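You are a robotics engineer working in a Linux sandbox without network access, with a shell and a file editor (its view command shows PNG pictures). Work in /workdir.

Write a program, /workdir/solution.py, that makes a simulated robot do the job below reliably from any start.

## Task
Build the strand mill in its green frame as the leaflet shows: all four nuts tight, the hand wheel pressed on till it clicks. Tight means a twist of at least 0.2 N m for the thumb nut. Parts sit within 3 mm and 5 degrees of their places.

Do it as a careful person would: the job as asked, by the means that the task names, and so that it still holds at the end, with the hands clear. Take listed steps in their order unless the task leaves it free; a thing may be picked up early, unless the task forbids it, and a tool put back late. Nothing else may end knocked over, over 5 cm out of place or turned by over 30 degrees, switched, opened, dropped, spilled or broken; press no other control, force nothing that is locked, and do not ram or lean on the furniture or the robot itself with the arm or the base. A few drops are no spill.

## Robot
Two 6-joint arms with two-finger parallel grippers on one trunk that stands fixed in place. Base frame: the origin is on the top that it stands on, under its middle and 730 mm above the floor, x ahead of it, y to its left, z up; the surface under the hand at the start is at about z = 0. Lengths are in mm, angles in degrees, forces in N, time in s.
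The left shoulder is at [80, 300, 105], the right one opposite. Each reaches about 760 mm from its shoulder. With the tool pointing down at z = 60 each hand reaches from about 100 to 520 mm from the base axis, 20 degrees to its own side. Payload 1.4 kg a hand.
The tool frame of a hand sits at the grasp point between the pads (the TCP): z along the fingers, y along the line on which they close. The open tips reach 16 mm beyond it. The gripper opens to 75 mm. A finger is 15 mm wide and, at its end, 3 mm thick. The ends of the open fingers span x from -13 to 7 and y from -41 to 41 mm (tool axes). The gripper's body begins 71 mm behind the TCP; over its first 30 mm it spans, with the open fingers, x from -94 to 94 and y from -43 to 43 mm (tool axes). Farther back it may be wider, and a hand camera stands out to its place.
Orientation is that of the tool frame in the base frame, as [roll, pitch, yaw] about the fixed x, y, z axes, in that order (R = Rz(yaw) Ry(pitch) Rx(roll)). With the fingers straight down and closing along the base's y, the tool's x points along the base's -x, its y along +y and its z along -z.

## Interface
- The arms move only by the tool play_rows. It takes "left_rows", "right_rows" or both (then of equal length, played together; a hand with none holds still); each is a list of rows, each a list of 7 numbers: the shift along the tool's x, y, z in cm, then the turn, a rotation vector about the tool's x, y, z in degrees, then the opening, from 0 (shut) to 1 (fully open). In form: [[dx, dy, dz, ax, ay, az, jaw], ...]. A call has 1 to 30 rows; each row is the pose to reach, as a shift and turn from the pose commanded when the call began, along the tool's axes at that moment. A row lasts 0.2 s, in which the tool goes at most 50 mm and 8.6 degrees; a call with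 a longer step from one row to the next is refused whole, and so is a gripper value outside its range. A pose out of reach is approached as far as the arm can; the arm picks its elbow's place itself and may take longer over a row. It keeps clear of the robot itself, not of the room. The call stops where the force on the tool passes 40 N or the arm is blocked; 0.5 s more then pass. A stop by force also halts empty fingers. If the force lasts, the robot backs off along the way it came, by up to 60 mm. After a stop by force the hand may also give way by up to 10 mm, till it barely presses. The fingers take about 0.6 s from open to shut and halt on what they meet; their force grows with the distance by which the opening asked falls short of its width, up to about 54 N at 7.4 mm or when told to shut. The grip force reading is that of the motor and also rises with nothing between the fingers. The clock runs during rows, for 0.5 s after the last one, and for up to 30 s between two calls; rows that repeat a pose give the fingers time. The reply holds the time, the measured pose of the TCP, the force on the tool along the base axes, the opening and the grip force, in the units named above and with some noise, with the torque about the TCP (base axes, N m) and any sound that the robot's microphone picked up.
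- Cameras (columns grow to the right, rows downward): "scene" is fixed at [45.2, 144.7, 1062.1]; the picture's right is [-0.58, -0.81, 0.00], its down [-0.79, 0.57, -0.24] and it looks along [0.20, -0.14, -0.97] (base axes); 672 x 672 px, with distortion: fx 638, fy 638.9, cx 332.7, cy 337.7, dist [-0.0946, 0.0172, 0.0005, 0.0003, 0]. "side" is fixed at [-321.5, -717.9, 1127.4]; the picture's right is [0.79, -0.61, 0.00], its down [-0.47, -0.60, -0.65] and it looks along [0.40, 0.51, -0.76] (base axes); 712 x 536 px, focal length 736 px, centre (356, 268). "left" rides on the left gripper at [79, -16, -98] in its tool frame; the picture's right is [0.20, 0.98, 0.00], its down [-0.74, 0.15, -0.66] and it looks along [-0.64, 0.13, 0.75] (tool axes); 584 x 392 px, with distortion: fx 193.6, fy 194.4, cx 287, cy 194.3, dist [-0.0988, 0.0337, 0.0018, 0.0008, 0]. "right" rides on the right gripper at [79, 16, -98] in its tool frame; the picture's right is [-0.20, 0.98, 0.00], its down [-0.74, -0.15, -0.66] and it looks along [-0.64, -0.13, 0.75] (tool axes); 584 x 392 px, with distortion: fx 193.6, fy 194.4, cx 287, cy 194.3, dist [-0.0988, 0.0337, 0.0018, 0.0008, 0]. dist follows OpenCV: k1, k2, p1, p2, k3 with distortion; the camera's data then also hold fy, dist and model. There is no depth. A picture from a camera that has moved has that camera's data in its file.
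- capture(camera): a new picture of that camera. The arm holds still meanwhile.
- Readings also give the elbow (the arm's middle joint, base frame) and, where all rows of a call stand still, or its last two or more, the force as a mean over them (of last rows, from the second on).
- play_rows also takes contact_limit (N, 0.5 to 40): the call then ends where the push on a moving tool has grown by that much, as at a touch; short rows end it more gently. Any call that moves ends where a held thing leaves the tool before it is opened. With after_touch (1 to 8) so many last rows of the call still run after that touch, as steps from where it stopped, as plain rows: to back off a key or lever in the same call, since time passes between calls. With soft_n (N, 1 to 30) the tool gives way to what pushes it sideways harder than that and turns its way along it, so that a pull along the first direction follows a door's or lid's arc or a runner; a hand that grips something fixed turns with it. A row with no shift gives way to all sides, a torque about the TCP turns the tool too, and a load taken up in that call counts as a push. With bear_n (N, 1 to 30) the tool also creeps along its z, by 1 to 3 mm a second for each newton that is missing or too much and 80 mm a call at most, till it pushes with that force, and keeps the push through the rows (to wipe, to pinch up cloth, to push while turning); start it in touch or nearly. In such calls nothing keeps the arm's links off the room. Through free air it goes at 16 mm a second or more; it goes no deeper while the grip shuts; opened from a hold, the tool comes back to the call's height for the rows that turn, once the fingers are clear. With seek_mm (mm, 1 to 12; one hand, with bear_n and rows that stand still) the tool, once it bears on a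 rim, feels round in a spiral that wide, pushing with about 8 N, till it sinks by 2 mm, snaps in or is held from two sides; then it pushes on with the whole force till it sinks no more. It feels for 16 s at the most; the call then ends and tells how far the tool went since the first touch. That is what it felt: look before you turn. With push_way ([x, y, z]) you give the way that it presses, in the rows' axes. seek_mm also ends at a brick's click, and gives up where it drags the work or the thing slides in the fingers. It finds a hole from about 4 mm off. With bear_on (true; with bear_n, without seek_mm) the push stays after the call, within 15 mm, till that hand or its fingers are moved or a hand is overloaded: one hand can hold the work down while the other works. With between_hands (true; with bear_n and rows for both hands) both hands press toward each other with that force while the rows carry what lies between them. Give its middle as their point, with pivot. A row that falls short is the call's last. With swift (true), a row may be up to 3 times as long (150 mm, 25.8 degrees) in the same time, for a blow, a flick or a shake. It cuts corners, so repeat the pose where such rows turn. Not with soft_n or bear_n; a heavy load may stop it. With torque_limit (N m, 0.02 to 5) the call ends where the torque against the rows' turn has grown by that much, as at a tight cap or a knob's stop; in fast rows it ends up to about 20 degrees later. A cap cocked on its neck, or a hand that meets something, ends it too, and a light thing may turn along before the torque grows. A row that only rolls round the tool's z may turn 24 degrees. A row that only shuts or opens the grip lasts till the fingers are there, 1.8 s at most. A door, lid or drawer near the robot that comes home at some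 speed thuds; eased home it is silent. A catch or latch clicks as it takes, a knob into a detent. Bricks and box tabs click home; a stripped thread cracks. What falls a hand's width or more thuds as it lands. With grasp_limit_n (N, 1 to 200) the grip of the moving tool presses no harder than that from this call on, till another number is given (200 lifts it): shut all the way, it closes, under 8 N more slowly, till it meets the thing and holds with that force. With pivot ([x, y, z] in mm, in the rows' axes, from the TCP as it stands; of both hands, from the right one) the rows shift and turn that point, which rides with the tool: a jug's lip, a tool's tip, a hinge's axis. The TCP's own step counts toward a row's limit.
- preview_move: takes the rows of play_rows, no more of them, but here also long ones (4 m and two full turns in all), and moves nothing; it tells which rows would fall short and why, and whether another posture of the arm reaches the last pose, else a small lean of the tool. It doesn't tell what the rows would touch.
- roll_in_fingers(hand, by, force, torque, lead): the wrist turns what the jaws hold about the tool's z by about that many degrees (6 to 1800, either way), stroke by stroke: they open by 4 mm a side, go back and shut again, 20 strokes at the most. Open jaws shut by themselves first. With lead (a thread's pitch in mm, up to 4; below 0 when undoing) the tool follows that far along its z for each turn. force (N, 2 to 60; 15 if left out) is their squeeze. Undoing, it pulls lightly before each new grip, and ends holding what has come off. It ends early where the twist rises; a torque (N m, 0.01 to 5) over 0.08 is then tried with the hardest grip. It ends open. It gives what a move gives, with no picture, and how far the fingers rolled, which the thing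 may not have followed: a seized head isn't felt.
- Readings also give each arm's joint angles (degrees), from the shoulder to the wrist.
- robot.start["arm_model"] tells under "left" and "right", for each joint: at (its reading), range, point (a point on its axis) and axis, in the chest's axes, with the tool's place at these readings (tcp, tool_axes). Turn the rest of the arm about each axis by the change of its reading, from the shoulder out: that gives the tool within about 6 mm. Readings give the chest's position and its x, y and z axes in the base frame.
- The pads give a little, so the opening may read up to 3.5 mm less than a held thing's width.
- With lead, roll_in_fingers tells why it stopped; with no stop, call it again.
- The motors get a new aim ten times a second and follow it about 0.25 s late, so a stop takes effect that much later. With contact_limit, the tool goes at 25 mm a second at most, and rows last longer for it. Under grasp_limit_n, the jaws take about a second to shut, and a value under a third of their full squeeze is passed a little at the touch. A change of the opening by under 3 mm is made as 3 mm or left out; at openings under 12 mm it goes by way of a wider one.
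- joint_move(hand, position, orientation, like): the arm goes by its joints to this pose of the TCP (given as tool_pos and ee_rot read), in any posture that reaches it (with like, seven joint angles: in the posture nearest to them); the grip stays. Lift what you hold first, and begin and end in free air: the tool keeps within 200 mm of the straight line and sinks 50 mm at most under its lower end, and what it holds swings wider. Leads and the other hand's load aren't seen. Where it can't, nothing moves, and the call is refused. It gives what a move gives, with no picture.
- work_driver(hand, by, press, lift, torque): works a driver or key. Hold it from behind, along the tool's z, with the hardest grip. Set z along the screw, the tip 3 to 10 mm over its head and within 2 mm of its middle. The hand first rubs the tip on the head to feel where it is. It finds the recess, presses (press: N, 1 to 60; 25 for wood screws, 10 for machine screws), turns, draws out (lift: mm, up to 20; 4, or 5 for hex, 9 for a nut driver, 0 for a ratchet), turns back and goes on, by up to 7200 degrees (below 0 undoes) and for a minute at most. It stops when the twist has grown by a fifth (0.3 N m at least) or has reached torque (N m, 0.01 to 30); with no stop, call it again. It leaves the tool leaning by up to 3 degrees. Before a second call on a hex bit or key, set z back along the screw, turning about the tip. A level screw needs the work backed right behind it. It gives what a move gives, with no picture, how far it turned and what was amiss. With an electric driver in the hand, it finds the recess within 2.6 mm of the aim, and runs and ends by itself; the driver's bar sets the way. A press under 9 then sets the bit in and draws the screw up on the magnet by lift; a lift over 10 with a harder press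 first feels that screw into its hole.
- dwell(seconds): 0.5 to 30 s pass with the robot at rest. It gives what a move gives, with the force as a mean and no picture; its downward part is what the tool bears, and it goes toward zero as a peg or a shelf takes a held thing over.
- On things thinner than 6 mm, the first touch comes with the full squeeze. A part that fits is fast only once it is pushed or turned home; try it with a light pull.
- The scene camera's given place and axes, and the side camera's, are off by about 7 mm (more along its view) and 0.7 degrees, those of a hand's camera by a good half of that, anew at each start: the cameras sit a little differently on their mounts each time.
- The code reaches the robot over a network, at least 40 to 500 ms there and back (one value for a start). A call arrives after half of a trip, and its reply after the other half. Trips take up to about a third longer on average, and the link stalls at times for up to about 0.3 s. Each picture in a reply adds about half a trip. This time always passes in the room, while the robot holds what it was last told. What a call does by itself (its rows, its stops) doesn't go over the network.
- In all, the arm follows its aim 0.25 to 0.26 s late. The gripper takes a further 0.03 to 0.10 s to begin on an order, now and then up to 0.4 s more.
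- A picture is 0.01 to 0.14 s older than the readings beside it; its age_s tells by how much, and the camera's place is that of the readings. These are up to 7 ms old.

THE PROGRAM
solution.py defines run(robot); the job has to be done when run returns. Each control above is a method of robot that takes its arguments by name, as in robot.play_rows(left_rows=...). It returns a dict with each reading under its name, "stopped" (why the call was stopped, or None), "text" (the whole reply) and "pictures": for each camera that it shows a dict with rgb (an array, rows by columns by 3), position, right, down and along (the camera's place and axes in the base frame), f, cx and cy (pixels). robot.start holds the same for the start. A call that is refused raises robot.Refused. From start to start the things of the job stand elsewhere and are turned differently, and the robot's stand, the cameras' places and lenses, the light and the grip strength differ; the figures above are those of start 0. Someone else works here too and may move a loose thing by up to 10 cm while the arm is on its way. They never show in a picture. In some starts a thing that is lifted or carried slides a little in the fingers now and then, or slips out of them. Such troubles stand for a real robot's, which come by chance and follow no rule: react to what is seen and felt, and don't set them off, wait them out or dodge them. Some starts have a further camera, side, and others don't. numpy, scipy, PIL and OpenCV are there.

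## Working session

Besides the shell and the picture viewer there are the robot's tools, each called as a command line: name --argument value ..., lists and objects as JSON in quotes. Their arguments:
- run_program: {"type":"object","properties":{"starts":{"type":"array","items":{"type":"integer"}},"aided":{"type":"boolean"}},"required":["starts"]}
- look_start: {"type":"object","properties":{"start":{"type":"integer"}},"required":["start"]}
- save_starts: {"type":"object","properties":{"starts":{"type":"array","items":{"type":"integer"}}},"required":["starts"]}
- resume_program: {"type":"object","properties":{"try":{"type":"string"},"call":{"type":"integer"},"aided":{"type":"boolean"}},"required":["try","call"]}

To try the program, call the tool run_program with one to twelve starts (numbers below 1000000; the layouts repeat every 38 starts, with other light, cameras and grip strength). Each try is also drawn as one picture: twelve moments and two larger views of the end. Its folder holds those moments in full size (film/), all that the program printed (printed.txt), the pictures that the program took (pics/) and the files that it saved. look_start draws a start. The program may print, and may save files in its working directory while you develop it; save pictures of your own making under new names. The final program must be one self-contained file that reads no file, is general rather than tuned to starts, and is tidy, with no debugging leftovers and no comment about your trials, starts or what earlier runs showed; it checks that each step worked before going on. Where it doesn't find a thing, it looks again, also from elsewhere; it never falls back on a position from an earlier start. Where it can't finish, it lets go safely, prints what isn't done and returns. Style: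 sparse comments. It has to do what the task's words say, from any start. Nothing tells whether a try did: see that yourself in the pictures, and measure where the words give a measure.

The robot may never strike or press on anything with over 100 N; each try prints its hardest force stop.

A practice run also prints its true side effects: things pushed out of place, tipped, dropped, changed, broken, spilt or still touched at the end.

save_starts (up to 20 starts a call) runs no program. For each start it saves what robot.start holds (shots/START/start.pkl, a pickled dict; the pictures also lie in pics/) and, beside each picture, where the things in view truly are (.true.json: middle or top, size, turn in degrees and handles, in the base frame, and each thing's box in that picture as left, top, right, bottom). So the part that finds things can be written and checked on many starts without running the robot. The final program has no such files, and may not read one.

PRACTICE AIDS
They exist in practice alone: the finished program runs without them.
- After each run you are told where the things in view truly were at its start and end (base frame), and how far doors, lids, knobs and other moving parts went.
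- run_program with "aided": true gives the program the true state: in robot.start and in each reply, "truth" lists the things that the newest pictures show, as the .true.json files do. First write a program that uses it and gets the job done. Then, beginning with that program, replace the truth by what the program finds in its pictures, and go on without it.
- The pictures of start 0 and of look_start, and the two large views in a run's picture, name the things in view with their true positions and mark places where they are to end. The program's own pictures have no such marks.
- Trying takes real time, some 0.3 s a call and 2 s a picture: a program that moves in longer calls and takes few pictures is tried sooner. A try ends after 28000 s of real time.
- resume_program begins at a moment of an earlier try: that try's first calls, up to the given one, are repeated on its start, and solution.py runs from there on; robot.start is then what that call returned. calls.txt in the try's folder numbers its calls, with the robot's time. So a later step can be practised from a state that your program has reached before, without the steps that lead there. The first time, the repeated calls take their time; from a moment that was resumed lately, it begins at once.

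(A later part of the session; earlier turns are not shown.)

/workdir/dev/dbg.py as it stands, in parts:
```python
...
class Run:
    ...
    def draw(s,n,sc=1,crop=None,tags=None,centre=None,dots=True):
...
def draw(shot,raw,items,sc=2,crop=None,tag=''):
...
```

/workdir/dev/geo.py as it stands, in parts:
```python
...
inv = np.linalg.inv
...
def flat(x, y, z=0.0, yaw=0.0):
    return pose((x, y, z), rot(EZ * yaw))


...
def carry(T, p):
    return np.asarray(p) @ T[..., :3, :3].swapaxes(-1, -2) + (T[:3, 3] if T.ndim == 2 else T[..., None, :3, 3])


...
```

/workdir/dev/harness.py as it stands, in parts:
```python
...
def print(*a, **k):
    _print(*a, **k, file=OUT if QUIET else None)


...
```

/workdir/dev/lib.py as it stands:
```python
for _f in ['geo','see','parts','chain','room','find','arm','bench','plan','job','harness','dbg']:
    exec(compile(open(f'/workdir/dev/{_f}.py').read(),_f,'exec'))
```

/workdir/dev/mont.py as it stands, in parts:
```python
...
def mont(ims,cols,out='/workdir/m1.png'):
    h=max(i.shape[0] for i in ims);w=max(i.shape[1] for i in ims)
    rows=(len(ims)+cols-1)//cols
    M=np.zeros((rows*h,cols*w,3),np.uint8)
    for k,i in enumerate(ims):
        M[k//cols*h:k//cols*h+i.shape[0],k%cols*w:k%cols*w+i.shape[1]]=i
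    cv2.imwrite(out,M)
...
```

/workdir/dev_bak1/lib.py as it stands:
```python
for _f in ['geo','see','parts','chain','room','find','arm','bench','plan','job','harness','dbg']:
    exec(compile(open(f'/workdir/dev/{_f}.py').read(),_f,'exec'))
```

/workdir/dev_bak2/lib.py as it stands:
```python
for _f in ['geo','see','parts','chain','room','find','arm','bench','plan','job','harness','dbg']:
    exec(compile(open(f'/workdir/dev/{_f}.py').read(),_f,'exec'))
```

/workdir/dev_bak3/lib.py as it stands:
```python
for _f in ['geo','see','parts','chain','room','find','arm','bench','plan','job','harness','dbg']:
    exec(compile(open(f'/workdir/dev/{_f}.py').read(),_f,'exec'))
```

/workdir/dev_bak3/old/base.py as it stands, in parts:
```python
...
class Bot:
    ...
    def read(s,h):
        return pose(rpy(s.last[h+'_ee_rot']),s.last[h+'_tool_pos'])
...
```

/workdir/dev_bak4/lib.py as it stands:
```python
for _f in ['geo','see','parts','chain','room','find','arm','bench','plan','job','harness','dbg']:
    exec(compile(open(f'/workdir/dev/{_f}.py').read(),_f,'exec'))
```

View /workdir/m1.png

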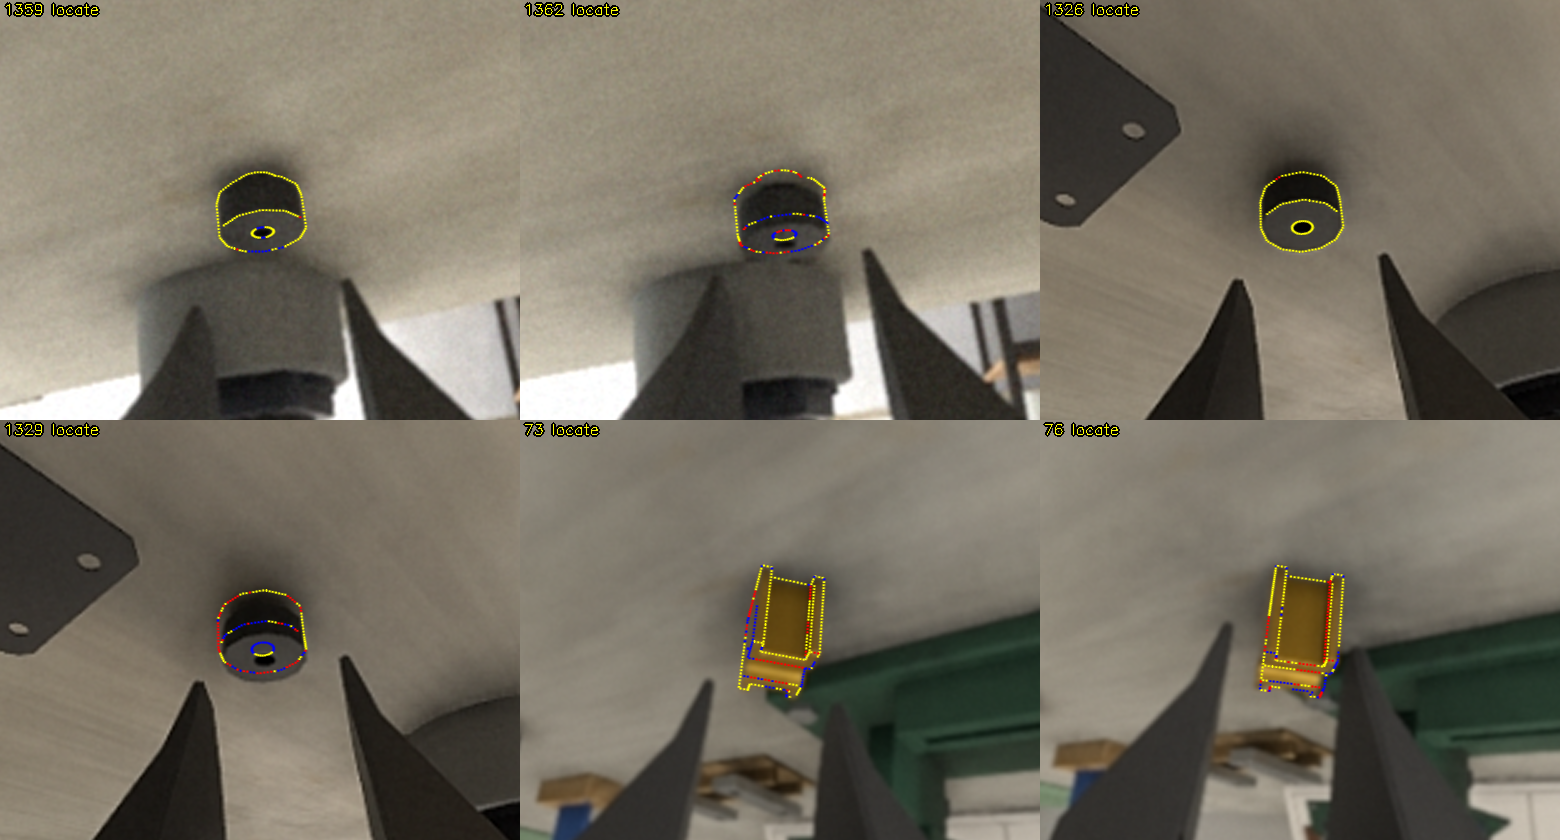

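```bash
cd /workdir/dev && sed -n '/^plan hand wheel/,$p' ../runs/030_start22/out.txt | cut -c1-170 | grep -v "review\|spot" | awk 'NR<36 || NR>62' | head -90
```

```text
plan hand wheel [ 154.39 -314.67   24.5 ] right hand wheel 9 0.0
  recognise 1529 [('hand ', '0.84/95', '1.0'), ('hand ', '0.83/62', '1.0')]
  locate hand wheel 0.78 a0.82 n114 s1.5 True 1529 [0.77 0.03 7.7 ] [-0.16  0.28 -0.98  0.05 -0.09 -0.  ]
# 1529 done t=2759
plan hand wheel [ 156.28 -319.34   24.5 ] right hand wheel 9 0.0
  locate hand wheel 0.71 a0.87 n161 s2.4 True 1531 [ 1.96 -0.58 -0.02] [-1.11  0.25 -0.81 -0.09  0.08  0.08]
  locate hand wheel 0.55 a0.81 n129 s0.9 True 1535 [-0.   -0.06  0.15] [ 0.1   0.08  0.01 -0.05  0.15  0.06]
  locate hand wheel 0.40 a0.51 n98 s4.0 True 1538 [ 4.74  1.91 -0.81] [-1.32 -0.06 -0.66  0.01 -0.26 -0.03]
  gap 52.2 54 49.8
  grip 0.45 n97 s2.0 1541 [ 0.13 -0.39  0.24  0.1   0.09  0.01] free 0.46 n101 [-0.31 -0.55  1.    0.17  0.2  -0.02]
  frame right 0.21 n58 s3.1 True 1546 [-1.25  0.84 -2.72 -0.06 -0.1   0.15]
  grip 0.51 n112 s2.1 1546 [ 0.66  0.05 -1.31  0.05 -0.45 -0.06] free 0.51 n114 [ 1.65  0.14 -2.93  0.14 -0.72 -0.19]
  hover 31 [ 0.21  0.09 -0.6  -0.27  0.03 -0.15] -> [-1.78 -2.65  2.45  0.08 -0.29 -0.43]
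  frame right 0.26 n67 s2.0 True 1551 [-0.37  0.69 -0.46 -0.04  0.01  0.03]
  grip 0.47 n93 s1.0 1551 [ 0.21  0.16 -0.28 -0.03 -0.12 -0.01] free 0.49 n97 [ 0.4   0.24 -0.59 -0.03 -0.23 -0.02]
  hover 20 [-0.56 -0.45 -0.18  0.06 -0.12  0.08] -> [ 0.43 -0.1   0.68  0.13  0.05 -0.13]
  press 16.0 lag [1.35 0.6  2.12] force [-1.3 -2.3  2. ] 1552
  press 13.5 lag [0.94 0.32 1.12] force [ 0.8 -0.9 -2.3] 1553
  press 11.0 lag [-0.13  1.   -0.43] force [-1.7 -3.3  1.1] 1554
  press 8.5 lag [-0.47  1.81 -0.69] force [-2.1 -5.4  1.3] 1555
  press 6.0 lag [-3.02  3.69  0.06] force [ -1.9 -10.    0.9] 1556
>> peck hand wheel [0. 0.] [3.98 1.18] -5.3 1556
  press 16.0 lag [-0.47  0.53  0.05] force [-0.2 -1.7 -0.2] 1558
  press 13.5 lag [ 0.14 -0.42  0.14] force [-0.9 -1.4  2.7] 1559
  press 11.0 lag [ 0.18 -0.14 -0.04] force [-0.9 -2.   2. ] 1560
  press 8.5 lag [-1.69  1.49  0.18] force [-1.6 -3.9 -1.9] 1561
  press 6.0 lag [-4.16  3.53  1.15] force [ -3.5 -10.9   2.1] 1562
>> peck hand wheel [-0.5 -0.5] [ 3.73 -1.48] -5.5 1562
  press 16.0 lag [-0.77 -0.08 -1.09] force [-0.7 -0.2 -2.6] 1564
  press 13.5 lag [-0.21 -1.03 -1.5 ] force [-0.7 -1.   0.4] 1565
  press 11.0 lag [ 1.01 -0.42  0.41] force [-0.5 -0.8 -1.2] 1566
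  press 8.5 lag [-1.01  1.48  0.72] force [-3.2 -4.8  0.5] 1567
  press 6.0 lag [-2.97  3.33  1.43] force [ -3.9 -10.6   1.4] 1568
>> peck hand wheel [-1.  1.] [ 1.68 -1.8 ] -5.7 1568
  press 16.0 lag [-2.2   0.75  0.35] force [ 0.3 -0.6 -0.3] 1570
  press 6.0 lag [-4.01  2.77  2.01] force [-1.9 -8.3 -1.4] 1598
hand wheel right felt [ 2.13  0.   -5.37] 1598
  press 4.0 lag [-4.46  3.59  1.84] force [ -6.2 -11.6   5.8] 1599
  push 3.0 [-2.5 -9.3  0.5] [-0.33  0.1  -0.07] [ 8.29 -7.55 -7.47] [] 1600
  push 5.5 [-3.8 -9.2  6.4] [-0.8   0.33 -0.47] [ 8.54 -7.2  -7.1 ] [] 1601
  push 8.0 [ -1.2 -13.5   0.8] [-0.61  0.1  -0.14] [ 8.08 -6.08 -6.73] [] 1602
  push 10.5 [  2.9 -12.1  -3.2] [-0.31 -0.04  0.07] [ 7.88 -5.38 -6.93] [] 1603
  push 13.0 [-1.9 -8.8  0.2] [-0.21  0.03 -0.25] [-4.28  3.82 -6.73] [] 1604
  push 15.5 [  1.1 -10.2  -3.9] [-0.07 -0.07 -0.1 ] [-5.27  4.42 -6.39] [] 1605
  push 18.0 [  0.1 -16.9   1.9] [-0.35  0.1  -0.22] [-5.64  5.01 -6.44] [] 1606
  push 20.5 [ -1.9 -22.1   2.9] [-0.3   0.17 -0.54] [-6.44  6.12 -6.18] [] 1607
  push 23.0 [  2.4 -18.1   0.2] [ 0.11  0.02 -0.29] [-8.23  7.91 -5.41] [] 1608
  push 25.5 [  2.1 -20.6  -4.2] [ 0.2   0.03 -0.3 ] [-8.83  8.72 -4.96] [] 1609
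  push 28.0 [  0.5 -24.9   0. ] [ 0.12  0.1  -0.34] [-9.5   9.42 -4.84] [] 1610
  push 30.5 [  4.  -25.5  -5. ] [ 0.17  0.05 -0.3 ] [-10.25   9.89  -4.76] [] 1611
  push 33.0 [  6.8 -26.   -3.6] [ 0.1   0.07 -0.33] [-11.59  12.09  -4.99] [] 1612
  push 35.5 [  6.2 -26.   -2.7] [ 0.12  0.04 -0.42] [-13.04  13.73  -4.92] [] 1613
wheel [] [  6.2 -26.   -2.7] push 35.5 [-13.04  13.73  -4.92]
>> TROUBLE 1614 the hand wheel does not click
  grip 0.16 n32 s1.8 1627 [ 0.31 -0.08 -1.56  0.   -0.26  0.01] free 0.23 n42 [-5.86 -0.13  2.91 -0.    0.12  0.03]
>> set down hand wheel [ -95.52 -180.67] -5 1635
# 1638 done t=2946
plan hand wheel [ -95.52 -180.67   24.5 ] right hand wheel 11 0.0
  recognise 1641 [('hand ', '0.67/89', '1.0'), ('hand ', '0.67/81', '1.0')]
  locate hand wheel 0.64 a0.74 n95 s1.3 True 1641 [0.35 0.43 0.58] [-0.14 -0.02 -0.66  0.01 -0.04  0.  ]
# 1641 done t=2949
plan hand wheel [ -96.41 -179.01   24.5 ] right hand wheel 11 0.0
  locate hand wheel 0.86 a0.91 n138 s0.8 True 1643 [-0.44 -1.27  1.31] [ 0.34  0.04 -0.37  0.    0.02 -0.01]
  locate hand wheel 0.87 a0.92 n140 s0.3 True 1646 [ 0.2  -0.24 -0.28] [-0.09 -0.02  0.09  0.   -0.01  0.  ]
  locate hand wheel 0.94 a0.94 n170 s0.1 True 1649 [ 0.59 -0.37  0.44] [-0.02 -0.    0.02 -0.    0.    0.  ]
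  gap 51.9 54 50.0
  grip 0.82 n137 s1.7 1652 [ 0.07  0.31 -0.51 -0.03 -0.09  0.02] free 0.82 n137 [ 0.1   0.33 -0.53 -0.04 -0.17  0.02]
  frame right 0.51 n117 s1.5 True 1665 [-0.07 -0.66 -0.05  0.03  0.08  0.2 ]
  grip 0.70 n114 s0.7 1665 [ 0.18  0.12 -0.17  0.02 -0.04  0.03] free 0.71 n115 [ 0.21  0.15 -0.23  0.05 -0.06  0.05]
  hover 31 [-0.45 -0.1   0.3  -0.13  0.06  0.02] -> [ 0.52  0.71  0.21 -0.24  0.34  0.16]
  frame right 0.49 n127 s1.1 True 1670 [-0.21 -0.1  -0.29 -0.02 -0.    0.06]
  grip 0.72 n117 s0.4 1670 [ 0.05  0.06 -0.13  0.02 -0.02  0.02] free 0.72 n117 [ 0.06  0.07 -0.13  0.04 -0.04  0.03]
  hover 20 [-0.73  0.79 -0.22 -0.25 -0.17  0.08] -> [-0.4   1.16  1.59  0.11  0.34  0.17]
  press 16.0 lag [-0.01 -0.02 -1.72] force [-0.1 -1.2  0.6] 1671
  press 13.5 lag [ 0.05  0.11 -2.95] force [-0.6 -1.5  1. ] 1672
  press 11.0 lag [ 0.76 -0.03 -2.58] force [ 0.5 -0.4  0.8] 1673
  press 8.5 lag [ 0.89 -0.08 -2.46] force [-0.6 -0.4  1.3] 1674
hand wheel right felt [-0.85  0.   -0.18] 1674
  press 4.0 lag [-0.35  0.42 -0.72] force [-2.  -1.6 -0.8] 1675
  press 2.0 lag [ 0.02  0.87 -0.68] force [ 1.1 -0.1  0. ] 1676
  press 0.0 lag [ 0.07  0.92 -0.79] force [ 0.4 -0.7 -0.4] 1677
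  press -2.0 lag [-0.26  1.17 -0.58] force [-2.9 -2.5 -0.6] 1678
  press -4.0 lag [ 0.08  2.83 -0.46] force [-2.7 -4.2 -0.5] 1679
  push 3.0 [-3.3 -5.1 -1. ] [0.06 0.   0.07] [-0.68  1.73  0.76] [] 1680
  push 5.5 [ 3.6 -6.9  0.1] [ 0.08 -0.02  0.04] [-1.19  2.27  0.67] [] 1681
  push 8.0 [  5.2 -11.2   1. ] [0.03 0.01 0.04] [-1.77  3.23  0.49] [] 1682
  push 10.5 [  5.8 -11.9   0.1] [-0.02 -0.04  0.  ] [-1.77  3.61  0.57] [] 1683
  push 13.0 [  0.2 -16.5  -0.6] [ 0.01 -0.03  0.04] [-1.84  4.38  0.58] [] 1684
>> !sound 1685 snap
  push 15.5 [  6.8 -18.7   2.3] [-0.18 -0.04  0.1 ] [-1.88  5.56  0.73] ['snap'] 1685
```

```bash
cd /workdir/dev && python3 - <<'EOF'
exec(open('/workdir/dev/lib.py').read())
R=Run(30,22)
mont([R.draw(n,2,(520,420),tags=['locate','grip']) for n in (1535,1538,1541,1551,1627,1670)],3)
F=flat(335,110)
for n in (1535,1538,1540,1541,1546,1551,1556,1562,1598,1604,1613,1627,1670,1674,1685):
    for t in R.log[n][2].get('truth') or []:
        if 'wheel' in t['name']: print(n,carry(inv(F),np.array(t['centre'])),t['tilt'],t['yaw'])
EOF
```

```text
1535 [ 157. -319.   16.] 0 -15.0
1538 [ 157. -319.   16.] 0 -15.0
1540 [ 158. -320.   46.] 1 -15.0
1541 [ 158. -320.   46.] 1 -15.0
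1546 [  -6. -117.   67.] 89 -4.0
1551 [  -4. -103.   64.] 89 -3.0
1556 [  1. -93.  65.] 90 0.0
1562 [  1. -93.  62.] 90 0.0
1598 [  0. -93.  58.] 90 2.0
1604 [ -7. -81.  57.] 95 33.0
1613 [-11. -77.  57.] 94 14.0
1627 [ -99. -183.   53.] 7 -25.0
1670 [   0. -100.   72.] 90 -179.0
1674 [  0. -89.  71.] 90 -180.0
1685 [ -1. -79.  71.] 90 -180.0
```

View /workdir/m1.png

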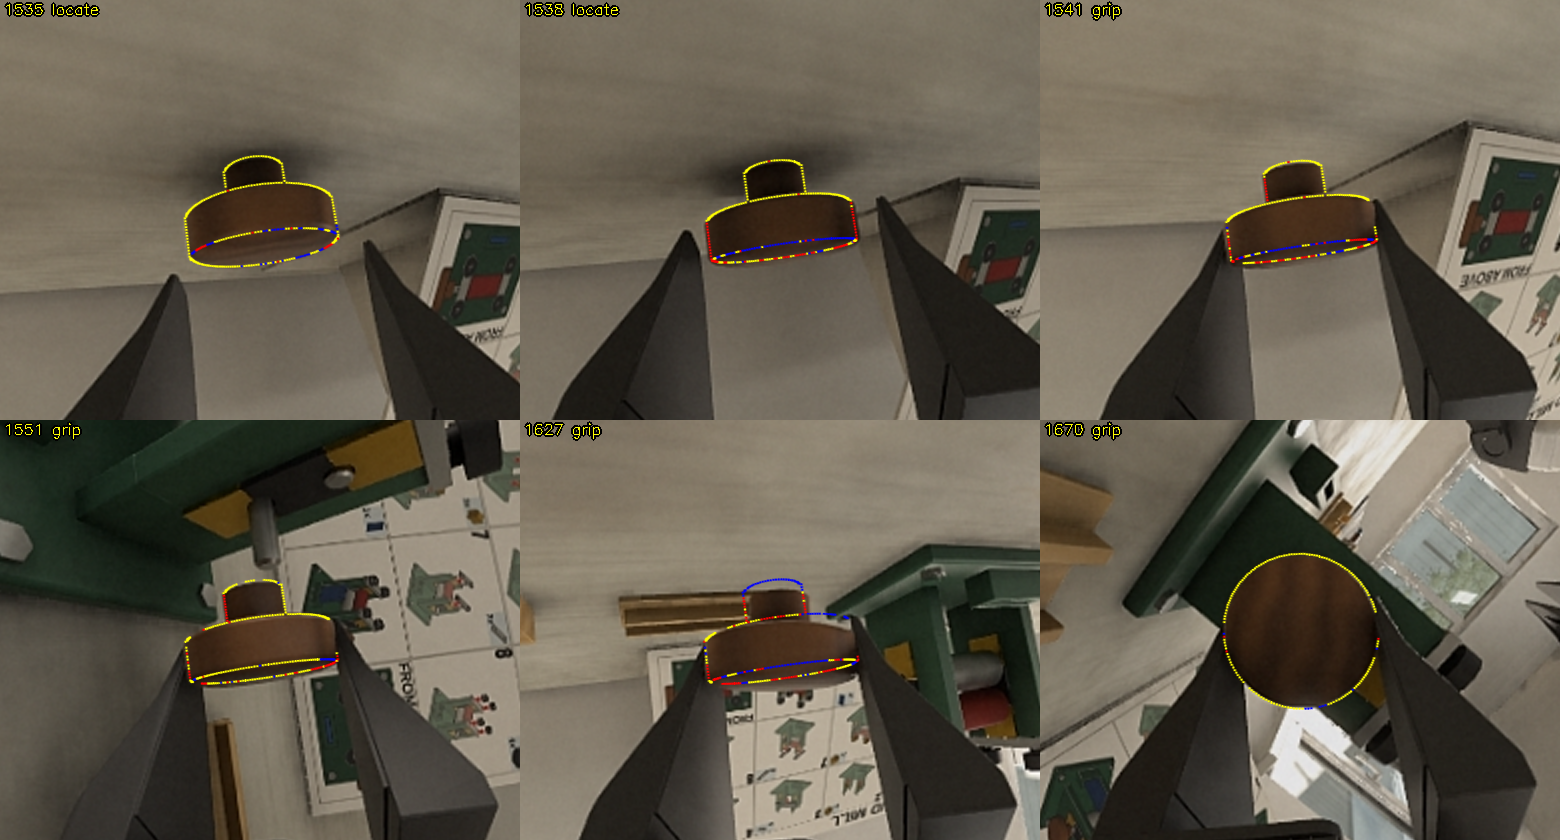

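```bash
cd /workdir/dev && sed -n '/TROUBLE 76/,/TROUBLE 122/p' ../runs/030_start33/out.txt | cut -c1-170 | grep -v "review\|spot" | tail -27;  sed -n '/set down brass block \[ -95/,/TROUBLE 216/p' ../runs/030_start22/out.txt | cut -c1-170 | grep -v "review\|spot" | tail -36; python3 - <<'EOF'
exec(open('/workdir/dev/lib.py').read())
F=flat(335,110)
for st,ns in ((33,range(104,123,1)),(22,range(192,217,2))):
  R=Run(30,st)
  for n in ns:
    for t in R.log[n][2].get('truth') or []:
        p=carry(inv(F),np.array(t['centre']))
        if 'brass' in t['name'] and p[2]>62: print(st,n,p,t['tilt'],t['yaw'])
EOF
```

```text
  recognise 84 [('brass', '0.65/80', '1.0'), ('brass', '0.65/73', '1.0'), ('brass', '0.35/20', '0.0')]
  recognise 86 [('brass', '0.65/80 0.61/69', '1.0'), ('brass', '0.61/69 0.65/80', '1.0'), ('brass', '0.65/73 0.60/62', '1.0')]
  locate brass block 0.63 a0.78 n80 s0.3 True 86 [ 0.01 -0.36  0.02] [-0.11  0.14 -0.22 -0.07 -0.03  0.02]
# 86 done t=180
plan brass block [-111.98  -46.48   13.  ] right lower right brass block 16 18.0
  locate brass block 0.58 a0.74 n89 s0.7 True 92 [ 0.19  1.25 -0.41] [ 0.18  0.03 -0.3  -0.18  0.06  0.14]
  locate brass block 0.59 a0.70 n91 s0.7 True 94 [-0.23  0.11 -0.03] [ 0.24  0.11 -0.11 -0.15  0.06  0.12]
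  locate brass block 0.58 a0.68 n86 s1.0 True 96 [ 1.07 -0.04 -0.56] [ 0.03  0.09 -0.5  -0.07  0.03  0.06]
  gap 18.2 18.8 59.1
  grip 0.64 n83 s1.1 99 [-0.57 -0.1   0.45  0.13 -0.04  0.06] free 0.73 n96 [-1.9  -0.14  1.12  0.36  4.95  0.65]
  frame right 0.69 n241 s1.7 True 108 [ 1.08  0.55 -0.4  -0.21  0.01 -0.02]
  grip 0.56 n69 s2.9 108 [1.78 0.02 2.19 0.12 0.06 0.11] free 0.64 n77 [ 2.    0.01  2.56  0.17 -0.13  0.24]
  hover 99 [ 0.57  0.08 -0.6   0.03  0.2  -0.08] -> [-1.65  0.79 -3.23  0.03  0.22  0.07]
  frame right 0.71 n251 s1.0 True 113 [ 0.08 -0.22  0.29  0.03  0.    0.09]
  grip 0.58 n72 s0.7 113 [ 0.35  0.    0.18  0.09 -0.03  0.07] free 0.59 n73 [ 0.44  0.03  0.02  0.19 -0.11  0.15]
  hover 88 [-0.53 -0.69  0.61  0.06 -0.12  0.02] -> [ 1.16 -0.8  -1.03 -0.04 -0.17 -0.2 ]
  press 84.0 lag [-0.9   0.68 -1.05] force [1.2 3.9 1.3] 114
  press 81.5 lag [-0.98  1.34 -0.65] force [1.5 3.5 1. ] 115
  press 79.0 lag [-1.14  1.42 -1.44] force [1.9 4.1 1.1] 116
  press 76.5 lag [-1.04  0.86 -1.83] force [-0.1  0.6  0.1] 117
  press 74.0 lag [-1.11  1.19 -0.74] force [1.7 4.  0.7] 118
lower right brass block right felt [ 0.19 -0.01  0.  ] 118
  press 65.1 lag [-0.46  0.69 -0.51] force [1.8 3.9 0.2] 119
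  press 57.3 lag [-0.85  0.85 -1.27] force [1.3 3.7 2.2] 120
  press 49.4 lag [-0.92  1.06 -5.04] force [-0.3  1.4  7.7] 121
  press 53.5 lag [-0.8   0.31 -1.77] force [-2.2 -5.4 -2.9] 122
>> TROUBLE 122 the lower right brass block jams on its way in
  recognise 180 [('brass', '0.85/91 0.80/93', '0.0'), ('brass', '0.81/93 0.85/91', '0.0'), ('brass', '0.85/70 0.80/72', '0.0')]
  locate brass block 0.80 a0.86 n99 s0.3 True 180 [ 0.   -0.38  0.  ] [-0.14  0.21 -0.33 -0.06 -0.05  0.02]
# 180 done t=292
plan brass block [ -96.53 -183.82   14.4 ] right lower right brass block 13 0.0
  locate brass block 0.69 a0.68 n84 s1.6 True 182 [0.   0.15 0.  ] [ 2.08 -1.41 -2.05  0.11 -0.32 -0.06]
  locate brass block 0.61 a0.66 n84 s0.8 True 185 [ 0.   -0.64  0.  ] [-0.4  -0.28  0.11  0.16 -0.27  0.04]
  locate brass block 0.73 a0.76 n113 s0.9 True 187 [ 0.   -0.81 -0.  ] [-0.55 -0.58 -0.07  0.18 -0.24  0.05]
  gap 18.3 18.8 49.5
  grip 0.52 n64 s1.4 190 [ 1.1  -0.12 -0.63 -0.   -0.05  0.01] free 0.57 n71 [ 2.59  0.19 -3.38 -0.01 -0.36  0.17]
  frame right 0.71 n230 s1.6 True 194 [-0.14  0.12 -1.41 -0.13 -0.23 -0.04]
  grip 0.55 n65 s1.1 194 [ 0.21 -0.02 -1.08 -0.01 -0.04  0.04] free 0.58 n68 [ 0.91  0.06 -1.99 -0.04 -0.3   0.17]
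  hover 99 [ 1.33 -0.17  0.33 -0.03  0.33 -0.33] -> [-1.67  0.22  0.2  -0.13  0.03  0.35]
  frame right 0.74 n289 s1.0 True 197 [-0.21  0.04 -0.2  -0.03 -0.09  0.04]
  grip 0.54 n59 s1.4 197 [ 0.67  0.18 -0.81 -0.01 -0.05  0.06] free 0.54 n60 [ 1.18  0.33 -1.56 -0.02 -0.16  0.16]
  hover 88 [-0.06  0.34 -0.17 -0.01 -0.12  0.16] -> [-0.39  0.79  0.57  0.33 -0.31  0.04]
  press 84.0 lag [-0.39  0.25 -0.71] force [-1.  -3.3 -2.5] 198
  press 81.5 lag [-0.48  0.78 -1.  ] force [-0.5  0.4  0. ] 199
  press 79.0 lag [-0.62  1.27 -1.66] force [0.4 0.8 0.5] 200
  press 76.5 lag [-1.1   0.93 -2.88] force [-2.   1.3  3.3] 201
>> peck lower right brass block [0. 0.] [ 0.66 -0.27] -3.6 201
  press 84.0 lag [-0.58  1.12 -1.23] force [-0.7  0.2  0.3] 203
  press 81.5 lag [-0.78  1.47 -1.05] force [-0.2  0.6  0.4] 204
  press 79.0 lag [-0.85  1.48 -1.55] force [ 0.  -0.8  0.2] 205
  press 76.5 lag [-1.59  2.19 -2.96] force [-1.1 -0.2  2.2] 206
>> peck lower right brass block [-0.5  1. ] [0.38 0.12] -3.5 206
  press 84.0 lag [-1.74  1.39 -0.62] force [ 0.8  2.6 -0.2] 208
  press 81.5 lag [-1.34  1.3  -0.61] force [0.7 0.3 1.3] 209
  press 79.0 lag [-1.59  0.57 -0.97] force [1.1 2.6 0.7] 210
  press 76.5 lag [-1.78  0.44 -1.51] force [0.7 1.  1.5] 211
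  press 74.0 lag [-1.79  0.27 -1.93] force [-0.1  0.7  1.3] 212
lower right brass block right felt [-1.09  0.54  0.  ] 212
  press 65.5 lag [-0.5   0.51 -2.21] force [0.2 2.1 0.8] 213
  press 58.0 lag [-1.05  0.69 -3.92] force [-1.4  1.7  3.7] 214
  press 50.5 lag [-2.37  1.24 -8.66] force [-5.  -4.1  5.4] 215
  press 58.2 lag [-1.48  0.89 -3.26] force [-0.5 -3.7 -0.3] 216
>> TROUBLE 216 the lower right brass block jams on its way in
33 105 [ -4. -43. 155.] 1 -90.0
33 106 [ -4. -44. 152.] 1 -90.0
33 107 [ -3. -44. 154.] 1 -90.0
33 108 [ -3. -44. 154.] 1 -90.0
33 109 [ -2. -44. 146.] 1 -90.0
33 110 [ -1. -45. 145.] 1 -90.0
33 111 [  0. -46. 145.] 2 -90.0
33 112 [  0. -46. 146.] 2 -90.0
33 113 [  0. -46. 146.] 2 -90.0
33 114 [  0. -45. 144.] 2 -90.0
33 115 [  0. -46. 141.] 2 -90.0
33 116 [  0. -45. 139.] 2 -90.0
33 117 [  0. -45. 137.] 2 -90.0
33 118 [  0. -45. 133.] 2 -90.0
33 119 [  0. -45. 124.] 2 -90.0
33 120 [  0. -45. 117.] 2 -90.0
33 121 [  0. -45. 114.] 2 -90.0
33 122 [  0. -45. 114.] 2 -90.0
22 192 [ -5. -45. 157.] 1 -90.0
22 194 [ -4. -44. 158.] 1 -90.0
22 196 [ -2. -44. 147.] 2 -90.0
22 198 [  0. -45. 144.] 1 -90.0
22 200 [  0. -45. 139.] 1 -90.0
22 202 [  1. -44. 148.] 2 -90.0
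22 204 [  0. -45. 142.] 2 -91.0
22 206 [  0. -45. 139.] 2 -91.0
22 208 [  0. -46. 143.] 2 -91.0
22 210 [ -1. -45. 139.] 2 -91.0
22 212 [ -1. -45. 135.] 2 -91.0
22 214 [  0. -45. 121.] 2 -90.0
22 216 [  0. -45. 121.] 2 -90.0
```

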